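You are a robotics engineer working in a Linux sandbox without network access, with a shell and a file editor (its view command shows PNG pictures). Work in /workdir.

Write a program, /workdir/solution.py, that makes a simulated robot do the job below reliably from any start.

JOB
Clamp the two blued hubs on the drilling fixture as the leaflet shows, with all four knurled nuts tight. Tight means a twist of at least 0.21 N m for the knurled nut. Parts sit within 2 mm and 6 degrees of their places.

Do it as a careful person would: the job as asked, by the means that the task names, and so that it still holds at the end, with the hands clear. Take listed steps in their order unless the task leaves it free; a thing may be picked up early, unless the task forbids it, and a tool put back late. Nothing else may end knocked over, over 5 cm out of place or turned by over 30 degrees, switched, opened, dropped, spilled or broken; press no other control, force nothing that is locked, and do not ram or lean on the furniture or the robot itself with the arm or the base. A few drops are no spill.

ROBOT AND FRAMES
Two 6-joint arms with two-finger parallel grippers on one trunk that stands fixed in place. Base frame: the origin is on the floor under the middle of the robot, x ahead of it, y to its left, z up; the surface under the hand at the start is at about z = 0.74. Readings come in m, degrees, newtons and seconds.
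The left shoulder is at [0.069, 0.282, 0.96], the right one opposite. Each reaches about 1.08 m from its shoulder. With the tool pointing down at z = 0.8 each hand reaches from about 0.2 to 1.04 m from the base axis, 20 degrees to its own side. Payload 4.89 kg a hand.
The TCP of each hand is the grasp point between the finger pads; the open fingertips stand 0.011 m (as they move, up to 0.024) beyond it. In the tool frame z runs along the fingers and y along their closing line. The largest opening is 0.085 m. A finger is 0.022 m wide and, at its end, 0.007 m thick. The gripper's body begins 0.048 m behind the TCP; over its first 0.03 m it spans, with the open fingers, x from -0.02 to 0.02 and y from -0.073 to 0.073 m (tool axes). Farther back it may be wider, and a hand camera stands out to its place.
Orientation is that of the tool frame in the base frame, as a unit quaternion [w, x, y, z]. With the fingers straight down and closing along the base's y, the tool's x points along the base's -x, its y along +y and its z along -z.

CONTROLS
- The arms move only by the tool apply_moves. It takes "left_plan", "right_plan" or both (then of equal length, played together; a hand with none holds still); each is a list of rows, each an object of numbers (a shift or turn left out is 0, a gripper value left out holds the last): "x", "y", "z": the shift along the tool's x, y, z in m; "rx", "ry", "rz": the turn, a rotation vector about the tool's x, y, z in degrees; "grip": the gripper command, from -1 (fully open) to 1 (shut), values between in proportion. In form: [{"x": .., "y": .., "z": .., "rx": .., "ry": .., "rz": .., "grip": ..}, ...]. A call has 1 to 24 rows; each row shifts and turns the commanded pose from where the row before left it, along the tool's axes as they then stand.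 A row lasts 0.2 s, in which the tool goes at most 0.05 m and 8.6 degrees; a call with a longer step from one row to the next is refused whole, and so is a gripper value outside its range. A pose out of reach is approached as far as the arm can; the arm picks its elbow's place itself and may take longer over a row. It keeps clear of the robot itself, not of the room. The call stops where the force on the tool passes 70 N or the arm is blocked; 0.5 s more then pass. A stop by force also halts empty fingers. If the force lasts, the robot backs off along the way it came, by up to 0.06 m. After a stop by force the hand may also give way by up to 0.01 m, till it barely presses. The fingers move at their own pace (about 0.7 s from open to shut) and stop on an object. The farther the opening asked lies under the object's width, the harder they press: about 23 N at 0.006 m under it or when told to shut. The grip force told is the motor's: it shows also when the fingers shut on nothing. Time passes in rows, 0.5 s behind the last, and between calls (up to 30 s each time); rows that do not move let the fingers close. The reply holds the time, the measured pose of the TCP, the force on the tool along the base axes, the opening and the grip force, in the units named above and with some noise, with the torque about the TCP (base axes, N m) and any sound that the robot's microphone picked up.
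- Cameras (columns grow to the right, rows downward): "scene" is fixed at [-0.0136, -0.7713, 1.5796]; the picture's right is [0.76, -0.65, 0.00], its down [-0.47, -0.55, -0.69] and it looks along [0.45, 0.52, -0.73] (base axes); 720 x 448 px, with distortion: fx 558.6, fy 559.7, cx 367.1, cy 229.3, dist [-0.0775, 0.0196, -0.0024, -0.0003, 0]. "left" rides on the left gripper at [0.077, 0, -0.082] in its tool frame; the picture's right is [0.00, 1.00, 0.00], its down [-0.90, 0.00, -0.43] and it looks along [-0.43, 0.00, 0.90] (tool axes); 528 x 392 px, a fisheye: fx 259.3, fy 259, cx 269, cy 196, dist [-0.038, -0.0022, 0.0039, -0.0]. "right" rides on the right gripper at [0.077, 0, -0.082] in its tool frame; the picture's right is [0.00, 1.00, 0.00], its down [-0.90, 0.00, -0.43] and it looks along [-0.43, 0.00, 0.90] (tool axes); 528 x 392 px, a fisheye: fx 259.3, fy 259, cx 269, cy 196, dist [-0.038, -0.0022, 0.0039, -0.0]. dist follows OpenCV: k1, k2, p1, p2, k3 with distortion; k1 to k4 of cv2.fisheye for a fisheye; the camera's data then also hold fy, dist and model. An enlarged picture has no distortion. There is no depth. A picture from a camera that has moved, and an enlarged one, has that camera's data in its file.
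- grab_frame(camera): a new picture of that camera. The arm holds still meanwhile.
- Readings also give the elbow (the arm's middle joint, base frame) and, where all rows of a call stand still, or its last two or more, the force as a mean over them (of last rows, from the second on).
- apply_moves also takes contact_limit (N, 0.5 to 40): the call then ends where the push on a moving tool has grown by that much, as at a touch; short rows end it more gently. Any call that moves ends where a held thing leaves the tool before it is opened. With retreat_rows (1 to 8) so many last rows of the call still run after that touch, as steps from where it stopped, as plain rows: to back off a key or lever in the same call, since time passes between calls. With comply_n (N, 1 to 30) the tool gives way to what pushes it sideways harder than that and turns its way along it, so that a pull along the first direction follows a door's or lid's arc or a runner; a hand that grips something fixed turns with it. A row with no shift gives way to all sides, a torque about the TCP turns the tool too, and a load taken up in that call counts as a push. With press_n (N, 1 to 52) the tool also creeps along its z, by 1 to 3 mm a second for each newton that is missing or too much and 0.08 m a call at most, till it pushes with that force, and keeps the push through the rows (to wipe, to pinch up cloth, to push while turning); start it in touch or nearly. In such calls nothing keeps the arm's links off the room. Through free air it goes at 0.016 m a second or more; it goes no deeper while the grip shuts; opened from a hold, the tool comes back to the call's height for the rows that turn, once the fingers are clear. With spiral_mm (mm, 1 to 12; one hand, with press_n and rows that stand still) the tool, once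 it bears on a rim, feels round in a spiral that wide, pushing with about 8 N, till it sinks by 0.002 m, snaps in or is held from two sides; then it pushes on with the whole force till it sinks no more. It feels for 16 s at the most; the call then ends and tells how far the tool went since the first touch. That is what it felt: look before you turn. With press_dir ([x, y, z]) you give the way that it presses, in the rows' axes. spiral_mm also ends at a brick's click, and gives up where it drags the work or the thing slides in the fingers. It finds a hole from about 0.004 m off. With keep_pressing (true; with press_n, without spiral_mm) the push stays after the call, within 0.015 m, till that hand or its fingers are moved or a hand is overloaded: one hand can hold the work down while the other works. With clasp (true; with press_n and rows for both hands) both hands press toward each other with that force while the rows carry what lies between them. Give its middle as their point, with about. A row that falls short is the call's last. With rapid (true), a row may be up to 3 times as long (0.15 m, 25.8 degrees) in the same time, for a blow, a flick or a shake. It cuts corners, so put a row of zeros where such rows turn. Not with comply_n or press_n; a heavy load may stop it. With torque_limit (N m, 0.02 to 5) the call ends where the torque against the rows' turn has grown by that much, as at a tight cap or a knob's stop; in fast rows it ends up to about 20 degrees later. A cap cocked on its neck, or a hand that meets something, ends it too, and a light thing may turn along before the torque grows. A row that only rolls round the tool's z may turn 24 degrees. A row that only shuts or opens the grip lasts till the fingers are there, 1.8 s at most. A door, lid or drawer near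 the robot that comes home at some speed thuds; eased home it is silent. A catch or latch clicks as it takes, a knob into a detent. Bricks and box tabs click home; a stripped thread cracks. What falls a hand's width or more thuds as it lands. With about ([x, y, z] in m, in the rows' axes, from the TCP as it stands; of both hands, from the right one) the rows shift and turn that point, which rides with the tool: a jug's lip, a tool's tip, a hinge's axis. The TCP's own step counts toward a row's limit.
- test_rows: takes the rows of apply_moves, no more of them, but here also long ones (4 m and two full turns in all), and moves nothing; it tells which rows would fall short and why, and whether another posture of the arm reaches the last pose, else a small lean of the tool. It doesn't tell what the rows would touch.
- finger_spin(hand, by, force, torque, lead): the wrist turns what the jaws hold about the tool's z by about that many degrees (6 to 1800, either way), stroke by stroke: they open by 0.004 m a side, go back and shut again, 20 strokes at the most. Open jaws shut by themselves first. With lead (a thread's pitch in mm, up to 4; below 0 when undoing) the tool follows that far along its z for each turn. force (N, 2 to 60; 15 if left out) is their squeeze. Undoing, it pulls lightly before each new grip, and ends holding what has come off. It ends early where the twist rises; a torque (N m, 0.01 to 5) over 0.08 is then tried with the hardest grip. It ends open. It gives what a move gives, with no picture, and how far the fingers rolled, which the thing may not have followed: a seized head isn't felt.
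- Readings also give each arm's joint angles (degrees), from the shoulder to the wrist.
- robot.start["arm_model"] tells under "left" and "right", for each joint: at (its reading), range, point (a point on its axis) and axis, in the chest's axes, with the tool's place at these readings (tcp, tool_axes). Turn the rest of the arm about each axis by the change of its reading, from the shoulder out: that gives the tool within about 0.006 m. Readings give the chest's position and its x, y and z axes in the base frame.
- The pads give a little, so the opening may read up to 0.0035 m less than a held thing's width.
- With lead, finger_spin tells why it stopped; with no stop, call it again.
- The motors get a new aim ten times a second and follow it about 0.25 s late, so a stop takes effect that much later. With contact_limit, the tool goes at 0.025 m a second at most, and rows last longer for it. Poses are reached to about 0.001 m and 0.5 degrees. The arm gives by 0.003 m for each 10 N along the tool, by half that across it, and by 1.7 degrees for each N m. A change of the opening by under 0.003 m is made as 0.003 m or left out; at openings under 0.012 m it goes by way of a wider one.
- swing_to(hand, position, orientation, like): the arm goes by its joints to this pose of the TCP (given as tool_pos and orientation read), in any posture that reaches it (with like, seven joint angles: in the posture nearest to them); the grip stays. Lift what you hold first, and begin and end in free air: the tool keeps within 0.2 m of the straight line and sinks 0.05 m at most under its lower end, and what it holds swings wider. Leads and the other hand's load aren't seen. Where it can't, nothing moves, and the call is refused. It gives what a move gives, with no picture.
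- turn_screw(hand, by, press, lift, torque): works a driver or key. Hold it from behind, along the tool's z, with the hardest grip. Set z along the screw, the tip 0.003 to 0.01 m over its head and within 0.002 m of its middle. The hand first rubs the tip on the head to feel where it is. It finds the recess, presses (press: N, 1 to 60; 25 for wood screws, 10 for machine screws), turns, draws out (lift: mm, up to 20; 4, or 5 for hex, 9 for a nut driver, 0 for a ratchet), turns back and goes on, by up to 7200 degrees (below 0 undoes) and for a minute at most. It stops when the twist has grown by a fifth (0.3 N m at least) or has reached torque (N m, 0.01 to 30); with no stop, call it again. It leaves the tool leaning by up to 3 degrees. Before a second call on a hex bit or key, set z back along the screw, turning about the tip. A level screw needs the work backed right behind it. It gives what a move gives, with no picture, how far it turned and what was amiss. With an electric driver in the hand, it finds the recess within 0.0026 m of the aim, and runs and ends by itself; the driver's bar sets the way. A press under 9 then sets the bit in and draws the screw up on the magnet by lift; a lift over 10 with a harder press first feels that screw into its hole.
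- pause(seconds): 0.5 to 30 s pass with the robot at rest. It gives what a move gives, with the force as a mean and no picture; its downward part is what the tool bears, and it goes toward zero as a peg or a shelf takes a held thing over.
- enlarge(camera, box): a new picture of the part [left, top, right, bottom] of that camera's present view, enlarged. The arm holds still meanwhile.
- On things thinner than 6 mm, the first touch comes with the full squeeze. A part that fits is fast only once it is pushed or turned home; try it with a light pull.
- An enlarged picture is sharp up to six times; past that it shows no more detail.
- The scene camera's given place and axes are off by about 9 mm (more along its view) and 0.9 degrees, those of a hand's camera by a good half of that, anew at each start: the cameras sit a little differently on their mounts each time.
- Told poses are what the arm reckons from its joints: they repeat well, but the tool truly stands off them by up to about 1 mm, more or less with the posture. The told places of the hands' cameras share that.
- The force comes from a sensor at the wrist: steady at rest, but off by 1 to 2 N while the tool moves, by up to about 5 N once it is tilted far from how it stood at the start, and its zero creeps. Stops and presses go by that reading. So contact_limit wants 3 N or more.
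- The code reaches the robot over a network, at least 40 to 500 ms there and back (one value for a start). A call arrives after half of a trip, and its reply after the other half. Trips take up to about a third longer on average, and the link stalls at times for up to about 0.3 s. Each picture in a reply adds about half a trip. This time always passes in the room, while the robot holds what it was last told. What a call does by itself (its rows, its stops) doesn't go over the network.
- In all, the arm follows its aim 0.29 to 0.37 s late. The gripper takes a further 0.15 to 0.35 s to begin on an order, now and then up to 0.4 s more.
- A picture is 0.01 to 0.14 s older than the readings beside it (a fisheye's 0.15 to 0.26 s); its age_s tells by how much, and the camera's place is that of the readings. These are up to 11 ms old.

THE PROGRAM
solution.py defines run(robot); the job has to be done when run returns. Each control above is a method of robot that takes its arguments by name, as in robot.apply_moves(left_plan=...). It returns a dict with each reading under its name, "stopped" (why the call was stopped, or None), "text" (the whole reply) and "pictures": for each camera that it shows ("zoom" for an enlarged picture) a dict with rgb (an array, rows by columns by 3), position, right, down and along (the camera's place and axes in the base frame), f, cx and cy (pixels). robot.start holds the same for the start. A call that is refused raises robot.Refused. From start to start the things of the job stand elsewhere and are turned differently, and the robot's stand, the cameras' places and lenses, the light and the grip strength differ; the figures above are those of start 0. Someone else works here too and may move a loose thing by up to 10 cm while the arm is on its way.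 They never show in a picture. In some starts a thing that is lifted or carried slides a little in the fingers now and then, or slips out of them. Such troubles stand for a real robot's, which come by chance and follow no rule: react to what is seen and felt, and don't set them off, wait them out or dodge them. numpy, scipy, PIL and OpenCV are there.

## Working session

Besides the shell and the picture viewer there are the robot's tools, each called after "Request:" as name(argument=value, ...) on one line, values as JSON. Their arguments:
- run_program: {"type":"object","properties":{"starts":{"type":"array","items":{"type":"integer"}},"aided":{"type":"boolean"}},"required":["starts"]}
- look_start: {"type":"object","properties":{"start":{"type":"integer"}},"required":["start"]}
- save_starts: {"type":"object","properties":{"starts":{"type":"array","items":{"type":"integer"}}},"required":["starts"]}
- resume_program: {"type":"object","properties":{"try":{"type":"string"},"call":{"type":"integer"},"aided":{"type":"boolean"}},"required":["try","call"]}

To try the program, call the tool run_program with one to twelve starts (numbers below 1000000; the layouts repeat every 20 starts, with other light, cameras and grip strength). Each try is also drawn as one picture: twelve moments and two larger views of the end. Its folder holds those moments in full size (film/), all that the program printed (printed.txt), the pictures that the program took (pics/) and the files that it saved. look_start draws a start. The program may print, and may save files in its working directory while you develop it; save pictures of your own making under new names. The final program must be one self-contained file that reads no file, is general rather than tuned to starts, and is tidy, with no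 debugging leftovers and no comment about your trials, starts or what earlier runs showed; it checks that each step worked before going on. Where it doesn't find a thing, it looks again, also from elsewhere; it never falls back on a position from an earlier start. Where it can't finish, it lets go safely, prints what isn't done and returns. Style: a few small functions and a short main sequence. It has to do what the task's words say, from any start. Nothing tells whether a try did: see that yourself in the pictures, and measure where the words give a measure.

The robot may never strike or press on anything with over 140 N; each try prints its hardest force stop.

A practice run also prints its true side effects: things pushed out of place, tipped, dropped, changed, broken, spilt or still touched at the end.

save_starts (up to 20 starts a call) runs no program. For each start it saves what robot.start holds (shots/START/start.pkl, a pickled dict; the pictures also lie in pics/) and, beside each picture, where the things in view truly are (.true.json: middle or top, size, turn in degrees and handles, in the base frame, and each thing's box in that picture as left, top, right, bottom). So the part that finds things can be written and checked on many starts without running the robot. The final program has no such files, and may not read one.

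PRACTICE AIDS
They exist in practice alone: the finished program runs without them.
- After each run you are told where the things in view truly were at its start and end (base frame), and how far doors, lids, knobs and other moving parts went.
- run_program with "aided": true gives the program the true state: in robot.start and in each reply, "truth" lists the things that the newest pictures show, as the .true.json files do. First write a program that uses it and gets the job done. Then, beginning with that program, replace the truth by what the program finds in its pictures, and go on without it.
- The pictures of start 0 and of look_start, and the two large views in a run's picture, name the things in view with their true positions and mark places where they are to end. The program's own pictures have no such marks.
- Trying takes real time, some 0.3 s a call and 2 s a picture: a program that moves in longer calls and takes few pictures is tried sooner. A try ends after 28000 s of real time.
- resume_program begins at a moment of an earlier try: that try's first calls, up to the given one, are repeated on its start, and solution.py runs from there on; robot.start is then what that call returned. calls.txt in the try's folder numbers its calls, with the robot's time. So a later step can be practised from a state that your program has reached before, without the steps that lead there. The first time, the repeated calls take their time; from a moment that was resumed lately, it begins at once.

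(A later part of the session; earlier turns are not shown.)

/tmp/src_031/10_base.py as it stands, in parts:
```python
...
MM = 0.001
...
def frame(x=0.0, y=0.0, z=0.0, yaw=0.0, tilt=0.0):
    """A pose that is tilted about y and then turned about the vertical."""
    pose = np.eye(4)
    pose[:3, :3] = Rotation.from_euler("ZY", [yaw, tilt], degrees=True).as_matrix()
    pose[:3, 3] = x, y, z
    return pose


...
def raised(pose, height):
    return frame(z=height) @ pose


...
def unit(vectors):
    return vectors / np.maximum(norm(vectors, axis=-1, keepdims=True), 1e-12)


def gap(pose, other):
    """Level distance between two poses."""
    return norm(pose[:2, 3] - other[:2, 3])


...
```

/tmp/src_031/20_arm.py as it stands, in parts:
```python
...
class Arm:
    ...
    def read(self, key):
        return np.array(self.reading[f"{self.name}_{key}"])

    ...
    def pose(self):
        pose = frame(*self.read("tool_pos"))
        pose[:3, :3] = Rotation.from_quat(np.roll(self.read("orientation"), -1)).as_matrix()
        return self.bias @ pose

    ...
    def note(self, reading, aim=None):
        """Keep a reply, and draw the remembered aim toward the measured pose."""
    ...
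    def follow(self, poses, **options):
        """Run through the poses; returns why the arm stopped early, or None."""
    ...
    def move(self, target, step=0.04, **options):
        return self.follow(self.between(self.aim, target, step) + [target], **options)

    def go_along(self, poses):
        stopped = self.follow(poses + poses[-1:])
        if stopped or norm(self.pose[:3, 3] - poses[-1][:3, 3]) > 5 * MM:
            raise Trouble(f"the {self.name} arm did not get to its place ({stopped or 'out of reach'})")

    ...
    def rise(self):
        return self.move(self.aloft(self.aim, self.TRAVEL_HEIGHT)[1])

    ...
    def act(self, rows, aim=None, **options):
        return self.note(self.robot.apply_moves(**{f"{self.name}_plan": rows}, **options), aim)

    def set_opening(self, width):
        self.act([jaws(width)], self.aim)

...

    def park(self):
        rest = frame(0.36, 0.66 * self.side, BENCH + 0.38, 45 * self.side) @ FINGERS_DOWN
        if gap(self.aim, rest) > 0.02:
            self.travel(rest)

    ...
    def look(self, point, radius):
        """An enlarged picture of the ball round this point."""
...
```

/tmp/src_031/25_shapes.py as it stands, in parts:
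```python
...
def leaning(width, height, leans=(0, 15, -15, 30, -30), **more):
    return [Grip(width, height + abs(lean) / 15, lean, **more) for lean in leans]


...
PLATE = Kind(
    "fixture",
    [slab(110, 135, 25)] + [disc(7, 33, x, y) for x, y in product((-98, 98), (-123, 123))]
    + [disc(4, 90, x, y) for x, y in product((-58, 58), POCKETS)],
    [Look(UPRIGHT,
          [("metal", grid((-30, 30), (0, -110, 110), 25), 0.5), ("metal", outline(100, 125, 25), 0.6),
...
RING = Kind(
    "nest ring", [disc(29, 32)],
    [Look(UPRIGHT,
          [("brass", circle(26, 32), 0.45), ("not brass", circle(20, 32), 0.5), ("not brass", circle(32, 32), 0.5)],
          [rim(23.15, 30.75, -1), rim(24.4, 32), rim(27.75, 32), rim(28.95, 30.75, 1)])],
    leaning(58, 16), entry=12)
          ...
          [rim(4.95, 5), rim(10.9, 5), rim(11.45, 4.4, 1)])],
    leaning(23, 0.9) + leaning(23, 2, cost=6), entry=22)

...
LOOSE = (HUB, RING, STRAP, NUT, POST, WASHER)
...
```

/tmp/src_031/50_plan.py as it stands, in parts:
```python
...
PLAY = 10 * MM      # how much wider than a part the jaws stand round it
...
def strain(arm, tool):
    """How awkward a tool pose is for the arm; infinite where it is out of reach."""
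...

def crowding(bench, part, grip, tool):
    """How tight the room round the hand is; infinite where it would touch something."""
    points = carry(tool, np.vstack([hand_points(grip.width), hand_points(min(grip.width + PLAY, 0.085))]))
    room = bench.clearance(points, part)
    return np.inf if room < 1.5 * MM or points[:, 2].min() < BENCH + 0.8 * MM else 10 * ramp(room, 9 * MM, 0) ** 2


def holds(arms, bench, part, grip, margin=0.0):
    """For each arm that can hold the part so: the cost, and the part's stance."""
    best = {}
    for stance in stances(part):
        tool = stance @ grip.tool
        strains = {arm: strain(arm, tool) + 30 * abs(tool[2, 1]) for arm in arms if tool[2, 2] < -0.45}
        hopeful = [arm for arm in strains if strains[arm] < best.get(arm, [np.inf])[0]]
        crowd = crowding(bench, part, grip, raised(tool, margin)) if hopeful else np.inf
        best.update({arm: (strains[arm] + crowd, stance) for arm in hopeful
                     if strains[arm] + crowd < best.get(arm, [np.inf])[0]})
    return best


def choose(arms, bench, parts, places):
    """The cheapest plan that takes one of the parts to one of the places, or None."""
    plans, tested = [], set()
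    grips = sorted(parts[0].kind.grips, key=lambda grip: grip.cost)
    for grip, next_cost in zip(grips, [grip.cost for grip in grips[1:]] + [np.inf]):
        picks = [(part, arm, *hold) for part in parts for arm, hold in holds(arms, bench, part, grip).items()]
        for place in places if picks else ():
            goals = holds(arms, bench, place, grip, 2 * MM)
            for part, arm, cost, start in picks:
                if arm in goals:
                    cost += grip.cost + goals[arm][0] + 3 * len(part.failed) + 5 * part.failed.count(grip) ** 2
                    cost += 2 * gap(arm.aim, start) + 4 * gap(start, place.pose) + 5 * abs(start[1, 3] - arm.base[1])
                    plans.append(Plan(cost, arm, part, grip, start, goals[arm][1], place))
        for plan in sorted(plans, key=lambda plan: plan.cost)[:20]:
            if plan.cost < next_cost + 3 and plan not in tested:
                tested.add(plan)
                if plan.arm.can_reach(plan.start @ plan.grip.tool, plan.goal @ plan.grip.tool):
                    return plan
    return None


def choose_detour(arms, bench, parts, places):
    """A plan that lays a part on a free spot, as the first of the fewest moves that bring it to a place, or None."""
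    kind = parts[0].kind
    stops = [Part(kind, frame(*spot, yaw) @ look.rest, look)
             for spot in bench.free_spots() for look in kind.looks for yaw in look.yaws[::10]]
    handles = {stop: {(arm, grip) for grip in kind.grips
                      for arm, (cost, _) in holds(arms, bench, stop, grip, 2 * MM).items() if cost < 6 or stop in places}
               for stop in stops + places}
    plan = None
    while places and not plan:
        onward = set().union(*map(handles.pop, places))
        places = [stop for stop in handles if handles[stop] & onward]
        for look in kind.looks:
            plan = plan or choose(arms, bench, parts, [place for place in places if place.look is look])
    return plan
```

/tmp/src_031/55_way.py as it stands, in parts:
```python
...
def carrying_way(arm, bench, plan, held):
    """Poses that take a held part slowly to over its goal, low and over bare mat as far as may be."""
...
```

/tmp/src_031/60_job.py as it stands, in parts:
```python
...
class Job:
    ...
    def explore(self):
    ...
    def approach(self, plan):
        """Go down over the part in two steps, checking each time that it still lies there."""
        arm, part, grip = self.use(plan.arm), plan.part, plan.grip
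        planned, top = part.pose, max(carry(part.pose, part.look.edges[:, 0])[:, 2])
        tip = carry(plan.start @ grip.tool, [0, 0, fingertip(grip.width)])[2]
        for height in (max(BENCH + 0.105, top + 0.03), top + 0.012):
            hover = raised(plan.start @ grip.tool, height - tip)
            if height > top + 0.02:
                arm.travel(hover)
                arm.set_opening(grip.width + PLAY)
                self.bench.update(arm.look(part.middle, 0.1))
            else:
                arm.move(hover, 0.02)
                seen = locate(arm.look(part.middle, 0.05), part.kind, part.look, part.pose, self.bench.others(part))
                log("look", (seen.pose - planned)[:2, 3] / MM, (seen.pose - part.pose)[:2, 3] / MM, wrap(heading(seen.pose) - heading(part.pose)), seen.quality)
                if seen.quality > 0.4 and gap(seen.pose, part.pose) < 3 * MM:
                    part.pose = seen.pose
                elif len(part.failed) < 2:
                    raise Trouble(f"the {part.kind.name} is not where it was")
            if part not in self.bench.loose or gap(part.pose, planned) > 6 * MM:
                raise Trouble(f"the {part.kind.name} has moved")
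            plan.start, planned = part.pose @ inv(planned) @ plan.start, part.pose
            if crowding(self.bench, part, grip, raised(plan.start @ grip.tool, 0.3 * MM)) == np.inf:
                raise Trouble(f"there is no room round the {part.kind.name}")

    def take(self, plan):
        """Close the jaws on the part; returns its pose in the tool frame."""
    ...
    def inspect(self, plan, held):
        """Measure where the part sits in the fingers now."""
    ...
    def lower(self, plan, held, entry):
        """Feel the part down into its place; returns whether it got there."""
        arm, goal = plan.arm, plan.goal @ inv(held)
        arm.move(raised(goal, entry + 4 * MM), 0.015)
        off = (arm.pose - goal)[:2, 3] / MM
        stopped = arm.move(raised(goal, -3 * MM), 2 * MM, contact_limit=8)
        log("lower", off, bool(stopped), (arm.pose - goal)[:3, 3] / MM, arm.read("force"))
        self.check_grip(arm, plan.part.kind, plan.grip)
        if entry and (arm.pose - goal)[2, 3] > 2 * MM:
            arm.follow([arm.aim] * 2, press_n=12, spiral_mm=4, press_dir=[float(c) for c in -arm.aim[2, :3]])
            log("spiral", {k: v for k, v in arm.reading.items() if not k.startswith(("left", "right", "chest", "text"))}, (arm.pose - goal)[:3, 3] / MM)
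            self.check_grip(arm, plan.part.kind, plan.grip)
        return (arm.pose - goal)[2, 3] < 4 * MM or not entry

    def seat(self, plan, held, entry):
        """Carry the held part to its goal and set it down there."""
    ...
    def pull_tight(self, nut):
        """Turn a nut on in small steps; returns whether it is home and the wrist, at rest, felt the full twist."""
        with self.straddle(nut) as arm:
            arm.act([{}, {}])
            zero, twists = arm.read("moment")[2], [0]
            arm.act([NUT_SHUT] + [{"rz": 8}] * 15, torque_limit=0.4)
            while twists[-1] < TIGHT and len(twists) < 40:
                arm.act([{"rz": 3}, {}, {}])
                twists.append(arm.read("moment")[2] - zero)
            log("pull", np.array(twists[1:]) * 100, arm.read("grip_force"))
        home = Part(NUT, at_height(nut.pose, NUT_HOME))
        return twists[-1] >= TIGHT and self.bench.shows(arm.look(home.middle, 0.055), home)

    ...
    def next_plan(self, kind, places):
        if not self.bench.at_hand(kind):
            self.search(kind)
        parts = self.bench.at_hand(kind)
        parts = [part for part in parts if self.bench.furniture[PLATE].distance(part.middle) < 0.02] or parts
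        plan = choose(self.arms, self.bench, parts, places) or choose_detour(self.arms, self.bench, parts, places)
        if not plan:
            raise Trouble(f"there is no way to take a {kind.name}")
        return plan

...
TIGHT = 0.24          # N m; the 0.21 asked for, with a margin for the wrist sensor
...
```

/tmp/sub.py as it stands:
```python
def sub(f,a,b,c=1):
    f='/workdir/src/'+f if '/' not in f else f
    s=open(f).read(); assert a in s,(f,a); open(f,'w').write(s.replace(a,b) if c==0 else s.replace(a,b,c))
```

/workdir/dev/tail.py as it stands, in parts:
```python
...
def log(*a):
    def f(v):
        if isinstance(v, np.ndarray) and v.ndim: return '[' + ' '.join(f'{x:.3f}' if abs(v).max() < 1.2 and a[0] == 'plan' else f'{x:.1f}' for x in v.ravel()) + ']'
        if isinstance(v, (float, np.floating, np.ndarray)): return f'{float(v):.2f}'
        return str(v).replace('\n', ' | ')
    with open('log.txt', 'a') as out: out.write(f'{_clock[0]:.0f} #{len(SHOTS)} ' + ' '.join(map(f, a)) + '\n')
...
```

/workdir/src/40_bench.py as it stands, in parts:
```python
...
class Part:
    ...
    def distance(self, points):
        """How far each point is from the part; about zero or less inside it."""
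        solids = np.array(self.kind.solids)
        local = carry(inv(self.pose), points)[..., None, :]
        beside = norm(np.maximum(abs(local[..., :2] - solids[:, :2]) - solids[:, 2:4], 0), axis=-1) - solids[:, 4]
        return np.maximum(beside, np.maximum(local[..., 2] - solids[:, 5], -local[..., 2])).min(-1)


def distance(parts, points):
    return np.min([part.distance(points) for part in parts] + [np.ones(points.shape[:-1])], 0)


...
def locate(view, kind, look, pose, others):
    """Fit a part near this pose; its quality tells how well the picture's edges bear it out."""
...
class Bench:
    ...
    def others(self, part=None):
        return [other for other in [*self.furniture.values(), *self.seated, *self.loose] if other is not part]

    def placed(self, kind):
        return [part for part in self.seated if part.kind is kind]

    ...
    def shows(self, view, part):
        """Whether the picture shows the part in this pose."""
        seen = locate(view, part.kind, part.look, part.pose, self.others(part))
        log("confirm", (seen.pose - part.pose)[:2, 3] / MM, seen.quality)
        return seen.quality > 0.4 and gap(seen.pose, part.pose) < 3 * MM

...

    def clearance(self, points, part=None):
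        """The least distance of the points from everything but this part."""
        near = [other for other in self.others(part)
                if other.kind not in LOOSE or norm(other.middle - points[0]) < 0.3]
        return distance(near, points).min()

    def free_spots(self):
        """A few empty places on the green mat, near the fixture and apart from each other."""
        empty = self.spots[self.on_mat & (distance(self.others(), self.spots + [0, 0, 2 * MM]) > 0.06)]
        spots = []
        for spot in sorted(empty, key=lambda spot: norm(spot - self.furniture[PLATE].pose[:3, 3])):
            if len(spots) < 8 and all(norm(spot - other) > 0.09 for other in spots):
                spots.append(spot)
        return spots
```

```bash
cd /workdir && cat > /tmp/e5.py <<'EOF'
exec(open('/tmp/sub.py').read())
s=open('src/40_bench.py').read()
a=s.index('    def clearance('); b=s.index('    def free_spots(')
open('src/40_bench.py','w').write(s[:a]+s[b:])
sub('50_plan.py','''def crowding(bench, part, grip, tool):''','''def crowding(things, grip, tool):''')
sub('50_plan.py','''    room = bench.clearance(points, part)
''','''    room = distance([thing for thing in things if thing.kind not in LOOSE or gap(thing.pose, tool) < 0.3], points).min()
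''')
sub('50_plan.py','def holds(arms, bench, part, grip, margin=0.0):','def holds(arms, things, part, grip, margin=0.0):')
sub('50_plan.py','"""For each arm that can hold the part so: the cost','"""For each arm that can hold the part so among these things: the cost')
sub('50_plan.py','crowding(bench, part, grip, raised(tool, margin))','crowding(things, grip, raised(tool, margin))')
sub('50_plan.py','''        picks = [(part, arm, *hold) for part in parts for arm, hold in holds(arms, bench, part, grip).items()]
''','''        picks = [(part, arm, *hold) for part in parts for arm, hold in holds(arms, bench.others(part), part, grip).items()]
''')
sub('50_plan.py','holds(arms, bench, place, grip, 2 * MM)','holds(arms, bench.staying(parts), place, grip, 2 * MM)')
sub('50_plan.py','''    handles = {stop: {(arm, grip) for grip in kind.grips
                      for arm, (cost, _) in holds(arms, bench, stop, grip, 2 * MM).items() if cost < 6 or stop in places}
''','''    things = bench.staying(parts)
    handles = {stop: {(arm, grip) for grip in kind.grips
                      for arm, (cost, _) in holds(arms, things, stop, grip, 2 * MM).items() if cost < 6 or stop in places}
''')
sub('40_bench.py','''    def placed(self, kind):''','''    def staying(self, parts):
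        """What is sure to stay where it is, or may do so, when one of these parts is taken."""
        return self.others(parts[0] if len(parts) == 1 else None)

    def placed(self, kind):''')
sub('60_job.py','crowding(self.bench, part, grip, raised','crowding(self.bench.others(part), grip, raised')
sub('60_job.py','if self.bench.furniture[PLATE].distance(part.middle) < 0.02] or parts','if self.bench.furniture[PLATE].distance(part.middle) < 0.02][:1] or parts')
sub('25_shapes.py','leaning(23, 2, cost=6)','leaning(23, 2, cost=4)')
EOF
python3 /tmp/e5.py; grep -n "clearance\|crowding(" src/*.py | cut -c1-140; cat > /tmp/ring.py <<'EOF'
def rest(arm, pose):
    arm.follow([pose, pose]); return arm.read("moment"), arm.read("force")
def v0(job, arm, goal, axis, entry, plan):
    return arm.move(raised(goal, -3 * MM), 2 * MM, contact_limit=8)
def v1(job, arm, goal, axis, entry, plan):
    def turned(a, h): return raised(axis @ frame(yaw=a) @ inv(axis) @ goal, h)
    things = job.bench.others()
    sign = min((1, -1), key=lambda s: sum(crowding(things, plan.grip, turned(s * a, 8 * MM)) + strain(arm, turned(s * a, 8 * MM)) for a in (16, 32, 48)))
    arm.move(turned(sign * 48, entry + 4 * MM))
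    poses = [turned(sign * 48, entry + 2*MM)] + [turned(sign * (48 - 8 * k), entry + (0.5 - 0.8 * k) * MM) for k in range(7)]
    poses += [raised(goal, h * MM) for h in (6, 4, 2, 0, -2, -3, -3)]
    return arm.follow(poses, contact_limit=8)
def v2(job, arm, goal, axis, entry, plan):
    z = entry + 1 * MM
    m0, f0 = rest(arm, raised(goal, z + MM))
    trace = []
    for _ in range(25):
        m, f = rest(arm, raised(goal, z)); m = m - m0; f = f - f0
        r = np.array([-m[1], m[0], 0]); R = arm.pose[:3, :3]
        trace.append("%.1f:%.0f,%.0f,%.0f" % ((arm.pose - goal)[2, 3] / MM, 100 * r @ R[:, 0], 100 * r @ R[:, 1], f[2]))
        if norm(r) > 0.045:
            goal = frame(*-0.4 * MM * unit(r)) @ goal
        else:
            z -= 0.7 * MM
        if z < entry - 5 * MM: break
    log("feel", *trace)
    return arm.move(raised(goal, -3 * MM), 2 * MM, contact_limit=8)
def v3(job, arm, goal, axis, entry, plan):
    arm.move(raised(goal, entry - 1.5 * MM), 2 * MM, contact_limit=4)
def _run(robot):
    job = Job(robot); job.explore()
    places = job.places(RING, 0, 13)
    for k in range(12):
        variant, off = (v1, v2, v0, v3)[k % 4], (0.9, -0.9, 1.3)[k // 4] * MM
        plan = job.next_plan(RING, places); arm = plan.arm
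        job.approach(plan); held = job.take(plan)
        arm.go_along(carrying_way(arm, job.bench, plan, held)); above = arm.aim
        held = job.inspect(plan, held)
        goal = plan.goal @ inv(held) @ frame(off)
        arm.move(raised(goal, 16 * MM), 0.015)
        o = (inv(raised(goal, 16 * MM)) @ arm.pose)[:2, 3] / MM
        st = variant(job, arm, goal, plan.goal @ frame(*(plan.goal[:3,:3].T @ goal[:3,0] * off)), 12 * MM, plan)
        res = (inv(goal) @ arm.pose)[:3, 3] / MM
        if variant is v3 or -res[2] > 2:
            arm.set_opening(plan.grip.width + PLAY); arm.note(robot.pause(seconds=1))
            low = arm.aim
            arm.move(above, 0.015)
            free = job.bench.shows(arm.look(plan.place.middle, 0.055), plan.place), locate(arm.look(plan.place.middle, 0.055), RING, RING.looks[0], plan.place.pose, []).quality
            arm.move(raised(plan.goal @ plan.grip.tool, 3 * MM), 0.015); arm.set_opening(plan.grip.width - 9 * MM)
            held = inv(arm.pose) @ plan.goal
        else: free = None
        log("RESULT", variant.__name__, off / MM, plan.grip.lean, o, bool(st), res, free)
        arm.move(above, 0.01)
        job.seat(replace(plan, goal=plan.start), held, 0.0)
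        arm.set_opening(plan.grip.width + PLAY); arm.rise()
        job.bench.loose.append(plan.part)
EOF
dev/build.sh /tmp/ring.py
```

```text
src/50_plan.py:34:def crowding(things, grip, tool):
src/50_plan.py:48:        crowd = crowding(things, grip, raised(tool, margin)) if hopeful else np.inf
src/60_job.py:164:            if crowding(self.bench.others(part), grip, raised(plan.start @ grip.tool, 0.3 * MM)) == np.inf:
```

Request:
run_program(starts=[116,112,102])

```text
start 116: the program ran to its end; ended at 620 s after 436 calls; force stops 0; side effects: none; picture: runs/032_start116/film.png
truly, at the start (base frame, m): nest ring middle [0.449, 0.511, 0.756], turned 27.0 degrees; blued hub middle [0.361, -0.19, 0.776], turned -104.0 degrees; nest ring middle [0.6, 0.422, 0.756], turned 174.0 degrees; blued hub middle [0.519, -0.456, 0.776], turned 82.0 degrees; heel post middle [0.547, 0.149, 0.765], turned -82.0 degrees; strap clamp middle [0.343, -0.089, 0.746], turned -16.0 degrees; thick washer middle [0.466, 0.372, 0.768], turned -111.0 degrees; heel post middle [0.531, 0.446, 0.765], turned 4.0 degrees; strap clamp middle [0.517, -0.262, 0.746], turned -69.0 degrees; thick washer middle [0.448, 0.325, 0.768], turned -111.0 degrees; heel post middle [0.309, 0.244, 0.765], turned 105.0 degrees; strap clamp middle [0.675, -0.403, 0.746], turned 42.0 degrees; thick washer middle [0.43, 0.279, 0.768], turned -111.0 degrees; heel post middle [0.613, 0.299, 0.765], turned -24.0 degrees; strap clamp middle [0.483, -0.338, 0.746], turned 70.0 degrees; thick washer middle [0.412, 0.232, 0.768], turned -111.0 degrees
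truly, at the end (base frame, m): nest ring middle [0.449, 0.511, 0.756], turned 27.0 degrees; blued hub middle [0.361, -0.19, 0.776], turned -104.0 degrees; nest ring middle [0.599, 0.415, 0.756], turned -177.0 degrees; blued hub middle [0.519, -0.456, 0.776], turned 82.0 degrees; heel post middle [0.547, 0.149, 0.765], turned -82.0 degrees; strap clamp middle [0.343, -0.089, 0.746], turned -16.0 degrees; thick washer middle [0.466, 0.372, 0.768], turned -111.0 degrees; heel post middle [0.531, 0.446, 0.765], turned 4.0 degrees; strap clamp middle [0.517, -0.262, 0.746], turned -69.0 degrees; thick washer middle [0.448, 0.325, 0.768], turned -111.0 degrees; heel post middle [0.309, 0.244, 0.765], turned 105.0 degrees; strap clamp middle [0.675, -0.403, 0.746], turned 42.0 degrees; thick washer middle [0.43, 0.279, 0.768], turned -111.0 degrees; heel post middle [0.613, 0.299, 0.765], turned -24.0 degrees; strap clamp middle [0.483, -0.338, 0.746], turned 70.0 degrees; thick washer middle [0.412, 0.232, 0.768], turned -111.0 degrees

start 112: the program ran to its end; ended at 642 s after 399 calls; force stops 0; side effects: none; picture: runs/032_start112/film.png
truly, at the start (base frame, m): nest ring middle [0.316, -0.019, 0.756], turned 108.0 degrees; blued hub middle [0.451, -0.11, 0.776], turned 94.0 degrees; nest ring middle [0.464, 0.532, 0.756], turned 82.0 degrees; blued hub middle [0.74, -0.252, 0.776], turned 109.0 degrees; heel post middle [0.415, 0.28, 0.765], turned 49.0 degrees; strap clamp middle [0.566, -0.156, 0.746], turned -64.0 degrees; thick washer middle [0.55, 0.392, 0.768], turned -92.0 degrees; heel post middle [0.423, 0.236, 0.765], turned 142.0 degrees; strap clamp middle [0.454, -0.205, 0.746], turned 164.0 degrees; thick washer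 middle [0.548, 0.342, 0.768], turned -92.0 degrees; heel post middle [0.386, 0.502, 0.765], turned 69.0 degrees; strap clamp middle [0.63, -0.341, 0.746], turned -159.0 degrees; thick washer middle [0.546, 0.292, 0.768], turned -92.0 degrees; heel post middle [0.364, 0.358, 0.765], turned 18.0 degrees; strap clamp middle [0.348, -0.21, 0.746], turned -112.0 degrees; thick washer middle [0.544, 0.242, 0.768], turned -92.0 degrees
truly, at the end (base frame, m): nest ring middle [0.316, -0.025, 0.756], turned 98.0 degrees; blued hub middle [0.451, -0.11, 0.776], turned 94.0 degrees; nest ring middle [0.464, 0.532, 0.756], turned 82.0 degrees; blued hub middle [0.74, -0.252, 0.776], turned 109.0 degrees; heel post middle [0.415, 0.28, 0.765], turned 49.0 degrees; strap clamp middle [0.566, -0.156, 0.746], turned -64.0 degrees; thick washer middle [0.55, 0.392, 0.768], turned -92.0 degrees; heel post middle [0.423, 0.236, 0.765], turned 142.0 degrees; strap clamp middle [0.454, -0.205, 0.746], turned 164.0 degrees; thick washer middle [0.548, 0.342, 0.768], turned -92.0 degrees; heel post middle [0.386, 0.502, 0.765], turned 69.0 degrees; strap clamp middle [0.63, -0.341, 0.746], turned -159.0 degrees; thick washer middle [0.546, 0.292, 0.768], turned -92.0 degrees; heel post middle [0.364, 0.358, 0.765], turned 18.0 degrees; strap clamp middle [0.348, -0.21, 0.746], turned -112.0 degrees; thick washer middle [0.544, 0.242, 0.768], turned -92.0 degrees

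start 102: the program ran to its end; ended at 241 s after 125 calls; force stops 0; side effects: none; picture: runs/032_start102/film.png
truly, at the start (base frame, m): nest ring middle [0.385, 0.128, 0.756], turned -118.0 degrees; blued hub middle [0.45, -0.372, 0.776], turned -88.0 degrees; nest ring middle [0.573, 0.369, 0.756], turned 29.0 degrees; blued hub middle [0.39, -0.489, 0.776], turned 53.0 degrees; heel post middle [0.671, 0.098, 0.765], turned 44.0 degrees; strap clamp middle [0.381, -0.281, 0.746], turned 155.0 degrees; thick washer middle [0.547, 0.213, 0.768], turned -93.0 degrees; heel post middle [0.8, 0.171, 0.765], turned 113.0 degrees; strap clamp middle [0.633, -0.379, 0.746], turned 86.0 degrees; thick washer middle [0.544, 0.164, 0.768], turned -93.0 degrees; heel post middle [0.399, -0.021, 0.765], turned 2.0 degrees; strap clamp middle [0.604, -0.525, 0.746], turned 10.0 degrees; thick washer middle [0.542, 0.114, 0.768], turned -93.0 degrees; heel post middle [0.468, 0.112, 0.765], turned -7.0 degrees; strap clamp middle [0.805, -0.426, 0.746], turned 97.0 degrees; thick washer middle [0.539, 0.064, 0.768], turned -93.0 degrees
truly, at the end (base frame, m): nest ring middle [0.385, 0.128, 0.756], turned -118.0 degrees; blued hub middle [0.45, -0.372, 0.776], turned -88.0 degrees; nest ring middle [0.483, 0.05, 0.756], turned -7.0 degrees; blued hub middle [0.39, -0.489, 0.776], turned 53.0 degrees; heel post middle [0.671, 0.098, 0.765], turned 44.0 degrees; strap clamp middle [0.381, -0.281, 0.746], turned 155.0 degrees; thick washer middle [0.547, 0.213, 0.768], turned -93.0 degrees; heel post middle [0.8, 0.171, 0.765], turned 113.0 degrees; strap clamp middle [0.633, -0.379, 0.746], turned 86.0 degrees; thick washer middle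 [0.544, 0.164, 0.768], turned -93.0 degrees; heel post middle [0.399, -0.021, 0.765], turned 2.0 degrees; strap clamp middle [0.604, -0.525, 0.746], turned 10.0 degrees; thick washer middle [0.542, 0.114, 0.768], turned -93.0 degrees; heel post middle [0.468, 0.112, 0.765], turned -7.0 degrees; strap clamp middle [0.805, -0.426, 0.746], turned 97.0 degrees; thick washer middle [0.539, 0.064, 0.768], turned -93.0 degrees
 to its place (stopped in row 13 (left hand): the held thing left the tool; the commanded pose is now the measured one)
```

```bash
cd /workdir; for d in runs/032*; do echo == $d; grep -E "RESULT|feel" $d/log.txt | cut -d' ' -f3- | sed -e 's/np.float64//g' -e 's/np\.//g' -e 's/\(0\.[0-9][0-9]\)[0-9]*/\1/g'| cut -c1-330; done
```

```text
== runs/032_start102
RESULT v1 0.90 0 [-0.4 0.3] True [-0.4 0.4 -1.1] None
feel 13.4:8,6,-0 12.3:-2,-1,-0 12.4:-0,1,0 11.7:5,4,0 11.7:5,3,0 11.7:-2,2,-0 10.8:1,8,-0 10.5:5,1,-0 10.6:9,-5,-0 11.6:-5,-2,-1 10.9:-4,0,-1 10.4:-9,6,-0 10.5:1,8,3 10.7:-3,4,1 10.7:-3,12,2 11.0:-11,15,1 11.0:-5,18,4 11.0:-13,20,3 11.0:-8,22,5 11.3:-9,39,8 11.9:-2,46,10 11.9:5,53,13 12.0:11,67,18 10.3:5,17,20 10.1:3,-26,17
RESULT v2 0.90 0 [0.2 -0.3] True [1.2 -8.1 -9.9] (False_, (0.30))
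== runs/032_start112
RESULT v1 0.90 0 [0.5 -0.5] False [-0.8 0.3 0.0] None
feel 12.8:3,1,-0 12.2:5,10,-0 12.2:4,11,-0 11.5:5,5,-0 12.2:1,4,-1 11.5:1,-0,-0 11.5:-3,1,-0 10.6:1,5,1 10.6:-3,2,1 10.7:0,4,4 10.3:4,-1,8 9.7:5,2,11 9.0:2,6,13 8.6:-2,10,14 8.4:0,24,15 8.4:-2,37,15 7.0:6,12,14 6.7:2,-17,11 6.8:3,-18,6 6.5:2,-13,4 6.6:6,6,-0 7.9:2,3,-0 8.0:2,5,-1 7.3:-1,3,-0
RESULT v2 0.90 0 [-0.1 0.2] True [-1.9 -3.0 -6.6] (True_, (0.83))
RESULT v0 0.90 0 [0.4 0.6] True [-0.8 0.1 -0.1] None
RESULT v3 0.90 0 [0.6 -0.9] False [-0.2 0.3 -10.3] (True_, (0.83))
RESULT v1 -0.90 0 [-0.1 1.0] False [0.2 0.2 -0.1] None
feel 12.8:-3,1,0 12.1:-4,-1,0 11.6:-4,0,0 11.6:0,0,0 9.9:-2,-3,0 9.3:-4,-0,0 8.5:-1,-0,0 8.5:-1,-5,0 7.7:-3,-3,0 7.2:-3,2,0
RESULT v2 -0.90 0 [-0.3 0.0] False [-0.8 0.2 -0.2] None
RESULT v0 -0.90 0 [-0.1 -0.4] True [0.0 -0.4 -1.1] None
RESULT v3 -0.90 0 [0.0 -0.8] False [0.1 -0.3 -10.6] (True_, (0.84))
RESULT v1 1.30 0 [-0.4 0.0] True [-1.3 0.1 -0.1] None
feel 12.7:-0,-1,0 12.4:7,4,0 12.9:2,-0,-0 11.8:-1,3,0 11.4:1,4,0 10.4:-2,-1,1 9.5:-7,-5,1 9.5:-6,-4,1 9.4:-15,-4,1 9.4:-17,-7,1 10.9:-19,-10,2 10.8:-18,-16,3 9.7:-20,-28,3 9.6:-17,-30,5 9.6:-20,-24,5 9.7:-19,-40,3 9.8:-16,-56,5 10.0:-23,-63,5 10.4:-22,-79,7 10.6:-20,-98,9 11.3:-18,-110,12 11.1:-7,-8,3 10.3:-2,-36,6 10.7:-6,-72,6
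RESULT v2 1.30 0 [0.4 0.2] True [3.3 0.7 -8.7] (True_, (0.82))
RESULT v0 1.30 0 [0.8 -0.7] True [-1.0 -0.3 -9.2] (True_, (0.84))
RESULT v3 1.30 0 [0.1 0.0] False [-0.3 -0.1 -10.7] (True_, (0.83))
== runs/032_start116
RESULT v1 0.90 0 [-0.2 0.1] False [-0.5 -0.1 0.0] None
feel 13.3:3,-5,0 13.4:2,-4,-0 11.4:-2,-6,-0 13.1:2,-3,-0 12.0:-2,-3,-0 11.4:-4,-7,0 11.4:2,-8,2 11.7:-1,-16,2 11.7:6,-12,3 12.2:1,-27,5 12.0:6,-18,8 11.4:5,-32,10 11.4:5,-53,12 10.4:-5,-7,10 10.1:1,6,8 10.1:8,10,7 10.1:7,12,7 10.1:6,0,5 10.1:9,5,5 10.1:5,5,5 10.2:2,-2,3 10.2:1,-2,3 10.2:5,7,5 9.8:1,8,5 9.8:5,3,5
RESULT v2 0.90 0 [0.2 0.2] True [-2.6 1.1 -5.3] (True_, (0.82))
RESULT v0 0.90 0 [0.5 -0.3] False [-0.2 -0.1 0.1] None
RESULT v3 0.90 0 [0.3 -0.6] False [-0.1 0.3 -11.0] (True_, (0.80))
RESULT v1 -0.90 0 [-0.3 -0.5] True [0.3 -0.2 -1.2] None
feel 13.1:-8,4,-0 12.5:-7,11,-0 12.8:-2,4,-0 13.1:-6,2,-0 12.1:-6,3,-0 12.5:-4,3,-0 12.4:-6,2,-1 11.8:-6,3,-0 12.5:-3,4,-0 12.7:-11,1,-1 11.7:-14,5,-0 12.2:-8,7,-0 12.2:-5,5,-1 12.2:-8,4,-0 12.5:-6,-2,-0 11.9:-8,1,0 11.9:-8,7,0 12.5:-7,-2,-0 12.5:-5,-3,-1 11.9:-10,8,-0 12.4:-6,2,-0 12.4:-5,5,-0 12.7:-5,7,-1 12.2:-1,4,-0 12.0:-11
RESULT v2 -0.90 0 [0.2 -0.1] True [7.1 -3.8 -11.4] (False_, (0.34))
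RESULT v0 -0.90 0 [-0.2 0.4] True [0.8 -0.2 -9.2] (True_, (0.84))
RESULT v3 -0.90 0 [0.2 0.1] False [-0.0 0.2 -11.1] (True_, (0.84))
RESULT v1 1.30 0 [0.3 -0.4] False [-1.1 -0.2 -0.1] None
feel 13.1:-1,-2,0 11.9:4,6,-0 12.6:7,-3,0 12.6:7,4,0 12.7:6,5,-0 12.0:3,-1,0 12.0:5,-1,-0 10.9:8,-1,0 11.4:7,2,0 11.7:4,0,-0 10.9:4,-3,0 11.3:3,3,0 11.1:5,2,2 11.1:4,-1,2 10.0:13,-4,5 9.5:18,3,6 9.3:18,3,6 9.4:17,-3,5 9.6:18,-3,5 9.4:17,-4,6 9.4:19,-4,5 9.8:25,-10,6 9.7:25,-9,8 10.2:15,-0,7 9.9:-4,-2,5
RESULT v2 1.30 0 [0.3 0.6] True [-8.6 0.8 -9.2] (False_, (0.52))
RESULT v0 1.30 0 [-0.2 -0.0] True [-1.2 -0.2 -0.3] None
RESULT v3 1.30 0 [-0.1 -0.7] False [0.0 -0.6 -10.8] (True_, (0.82))
```

```bash
cd /workdir && cat > /tmp/e6.py <<'EOF'
exec(open('/tmp/sub.py').read())
sub('60_job.py','''        off = (arm.pose - goal)[:2, 3] / MM
''','''        off = (arm.pose - goal)[:2, 3] / MM
        if entry and plan.part.kind is RING:    # held, it would tip and jam; let go in the pocket's mouth, it slides home
            return not arm.move(raised(goal, entry - 1.5 * MM), 2 * MM, contact_limit=8)
''')
sub('60_job.py','''            arm.act([{}, {}])
            zero, twists = arm.read("moment")[2], [0]
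''','''            zero, twists = np.mean([arm.twist_after(0) for _ in range(4)]), [0]
''')
sub('60_job.py','''            while twists[-1] < TIGHT and len(twists) < 40:
                arm.act([{"rz": 3}, {}, {}])
                twists.append(arm.read("moment")[2] - zero)
''','''            while twists[-1] < TIGHT and len(twists) < 60:
                twists.append(arm.twist_after(1.5) - zero)
''')
sub('20_arm.py','''    def park(self):''','''    def twist_after(self, angle):
        """Roll the wrist a little; returns the torque about the vertical once it has come to rest."""
        self.act([{"rz": angle}, {}, {}])
        return self.read("moment")[2]

    def park(self):''')
EOF
python3 /tmp/e6.py; dev/build.sh; rm -rf /tmp/src_033; cp -r src /tmp/src_033; cat /tmp/dry.py | head -30; rm runs/025*/shots.pkl runs/02[0-2]*/shots.pkl
```

```text
exec(open('/workdir/dev/lib.py').read())
Arm.can_follow=lambda *a: True
def log(*a): pass
ims=[]
for n in map(int,sys.argv[1:]):
    t0=time.time()
    J=Job(Fake(n)); B=J.bench; B.furniture[PLATE]=Part(PLATE,CAL[n,'right'][0])
    V=[v for s,v in views(n) if s['tag']=='survey']; A=[v for s,v in views(n)]
    B.find_furniture(BLOCK,V),B.find_furniture(LEAFLET,A[:1]+V)
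    if LEAFLET in B.furniture:
        for a in J.arms: a.fence=B.furniture[LEAFLET].pose
    for v in V: B.update(v)
    G=grid(np.arange(1000,200,-2),np.arange(600,-600,-2),742); im=np.repeat(np.where(distance(B.others(),G)<=0,90,255).reshape(400,600,1),3,2).astype(np.uint8)
    px=lambda p:(int((0.6-p[1])*500),int((1-p[0])*500))
    out=[]; tw=0; rows=0; ms=0; mt=0; mc=1; mr=0
    for kind,x,h in STEPS:
        places=J.places(kind,x,h)
        while places and B.at_hand(kind):
            parts=B.at_hand(kind)
            plan=choose(J.arms,B,parts,places) or choose_detour(J.arms,B,parts,places)
            if not plan: out.append(f'NOWAY {kind.name} {[p.pose[:2,3].round(3).tolist() for p in parts]}'); B.seated+=places; break
            B.loose.remove(plan.part); final=plan.place in places
            arm=plan.arm; arm.aim=plan.start@plan.grip.tool; held=inv(plan.grip.tool); t1=time.time()
            W=carrying_way(arm,B,plan,held); tw+=time.time()-t1; rows+=len(W)
            R=np.array([list(r.values()) for r in arm.rows(W)]); ms=max(ms,norm(R[:,:3],axis=1).max()); mt=max(mt,norm(R[:,3:],axis=1).max())
            mr=max(mr,max(abs(arm.posture(p)[1]) for p in W))
            for p in W[4:]: mc=min(mc,B.clearance(carry(p,hand_points(plan.grip.width))))
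            for a,b in zip(W,W[1:]):
                z=((b@held)[2,3]-BENCH); cv2.line(im,px((a@held)[:2,3]),px((b@held)[:2,3]),(0,160,0) if z<.04 else (255,150,0) if z<.08 else (255,0,0),1)
            (B.seated if final else B.loose).append(plan.place)
```

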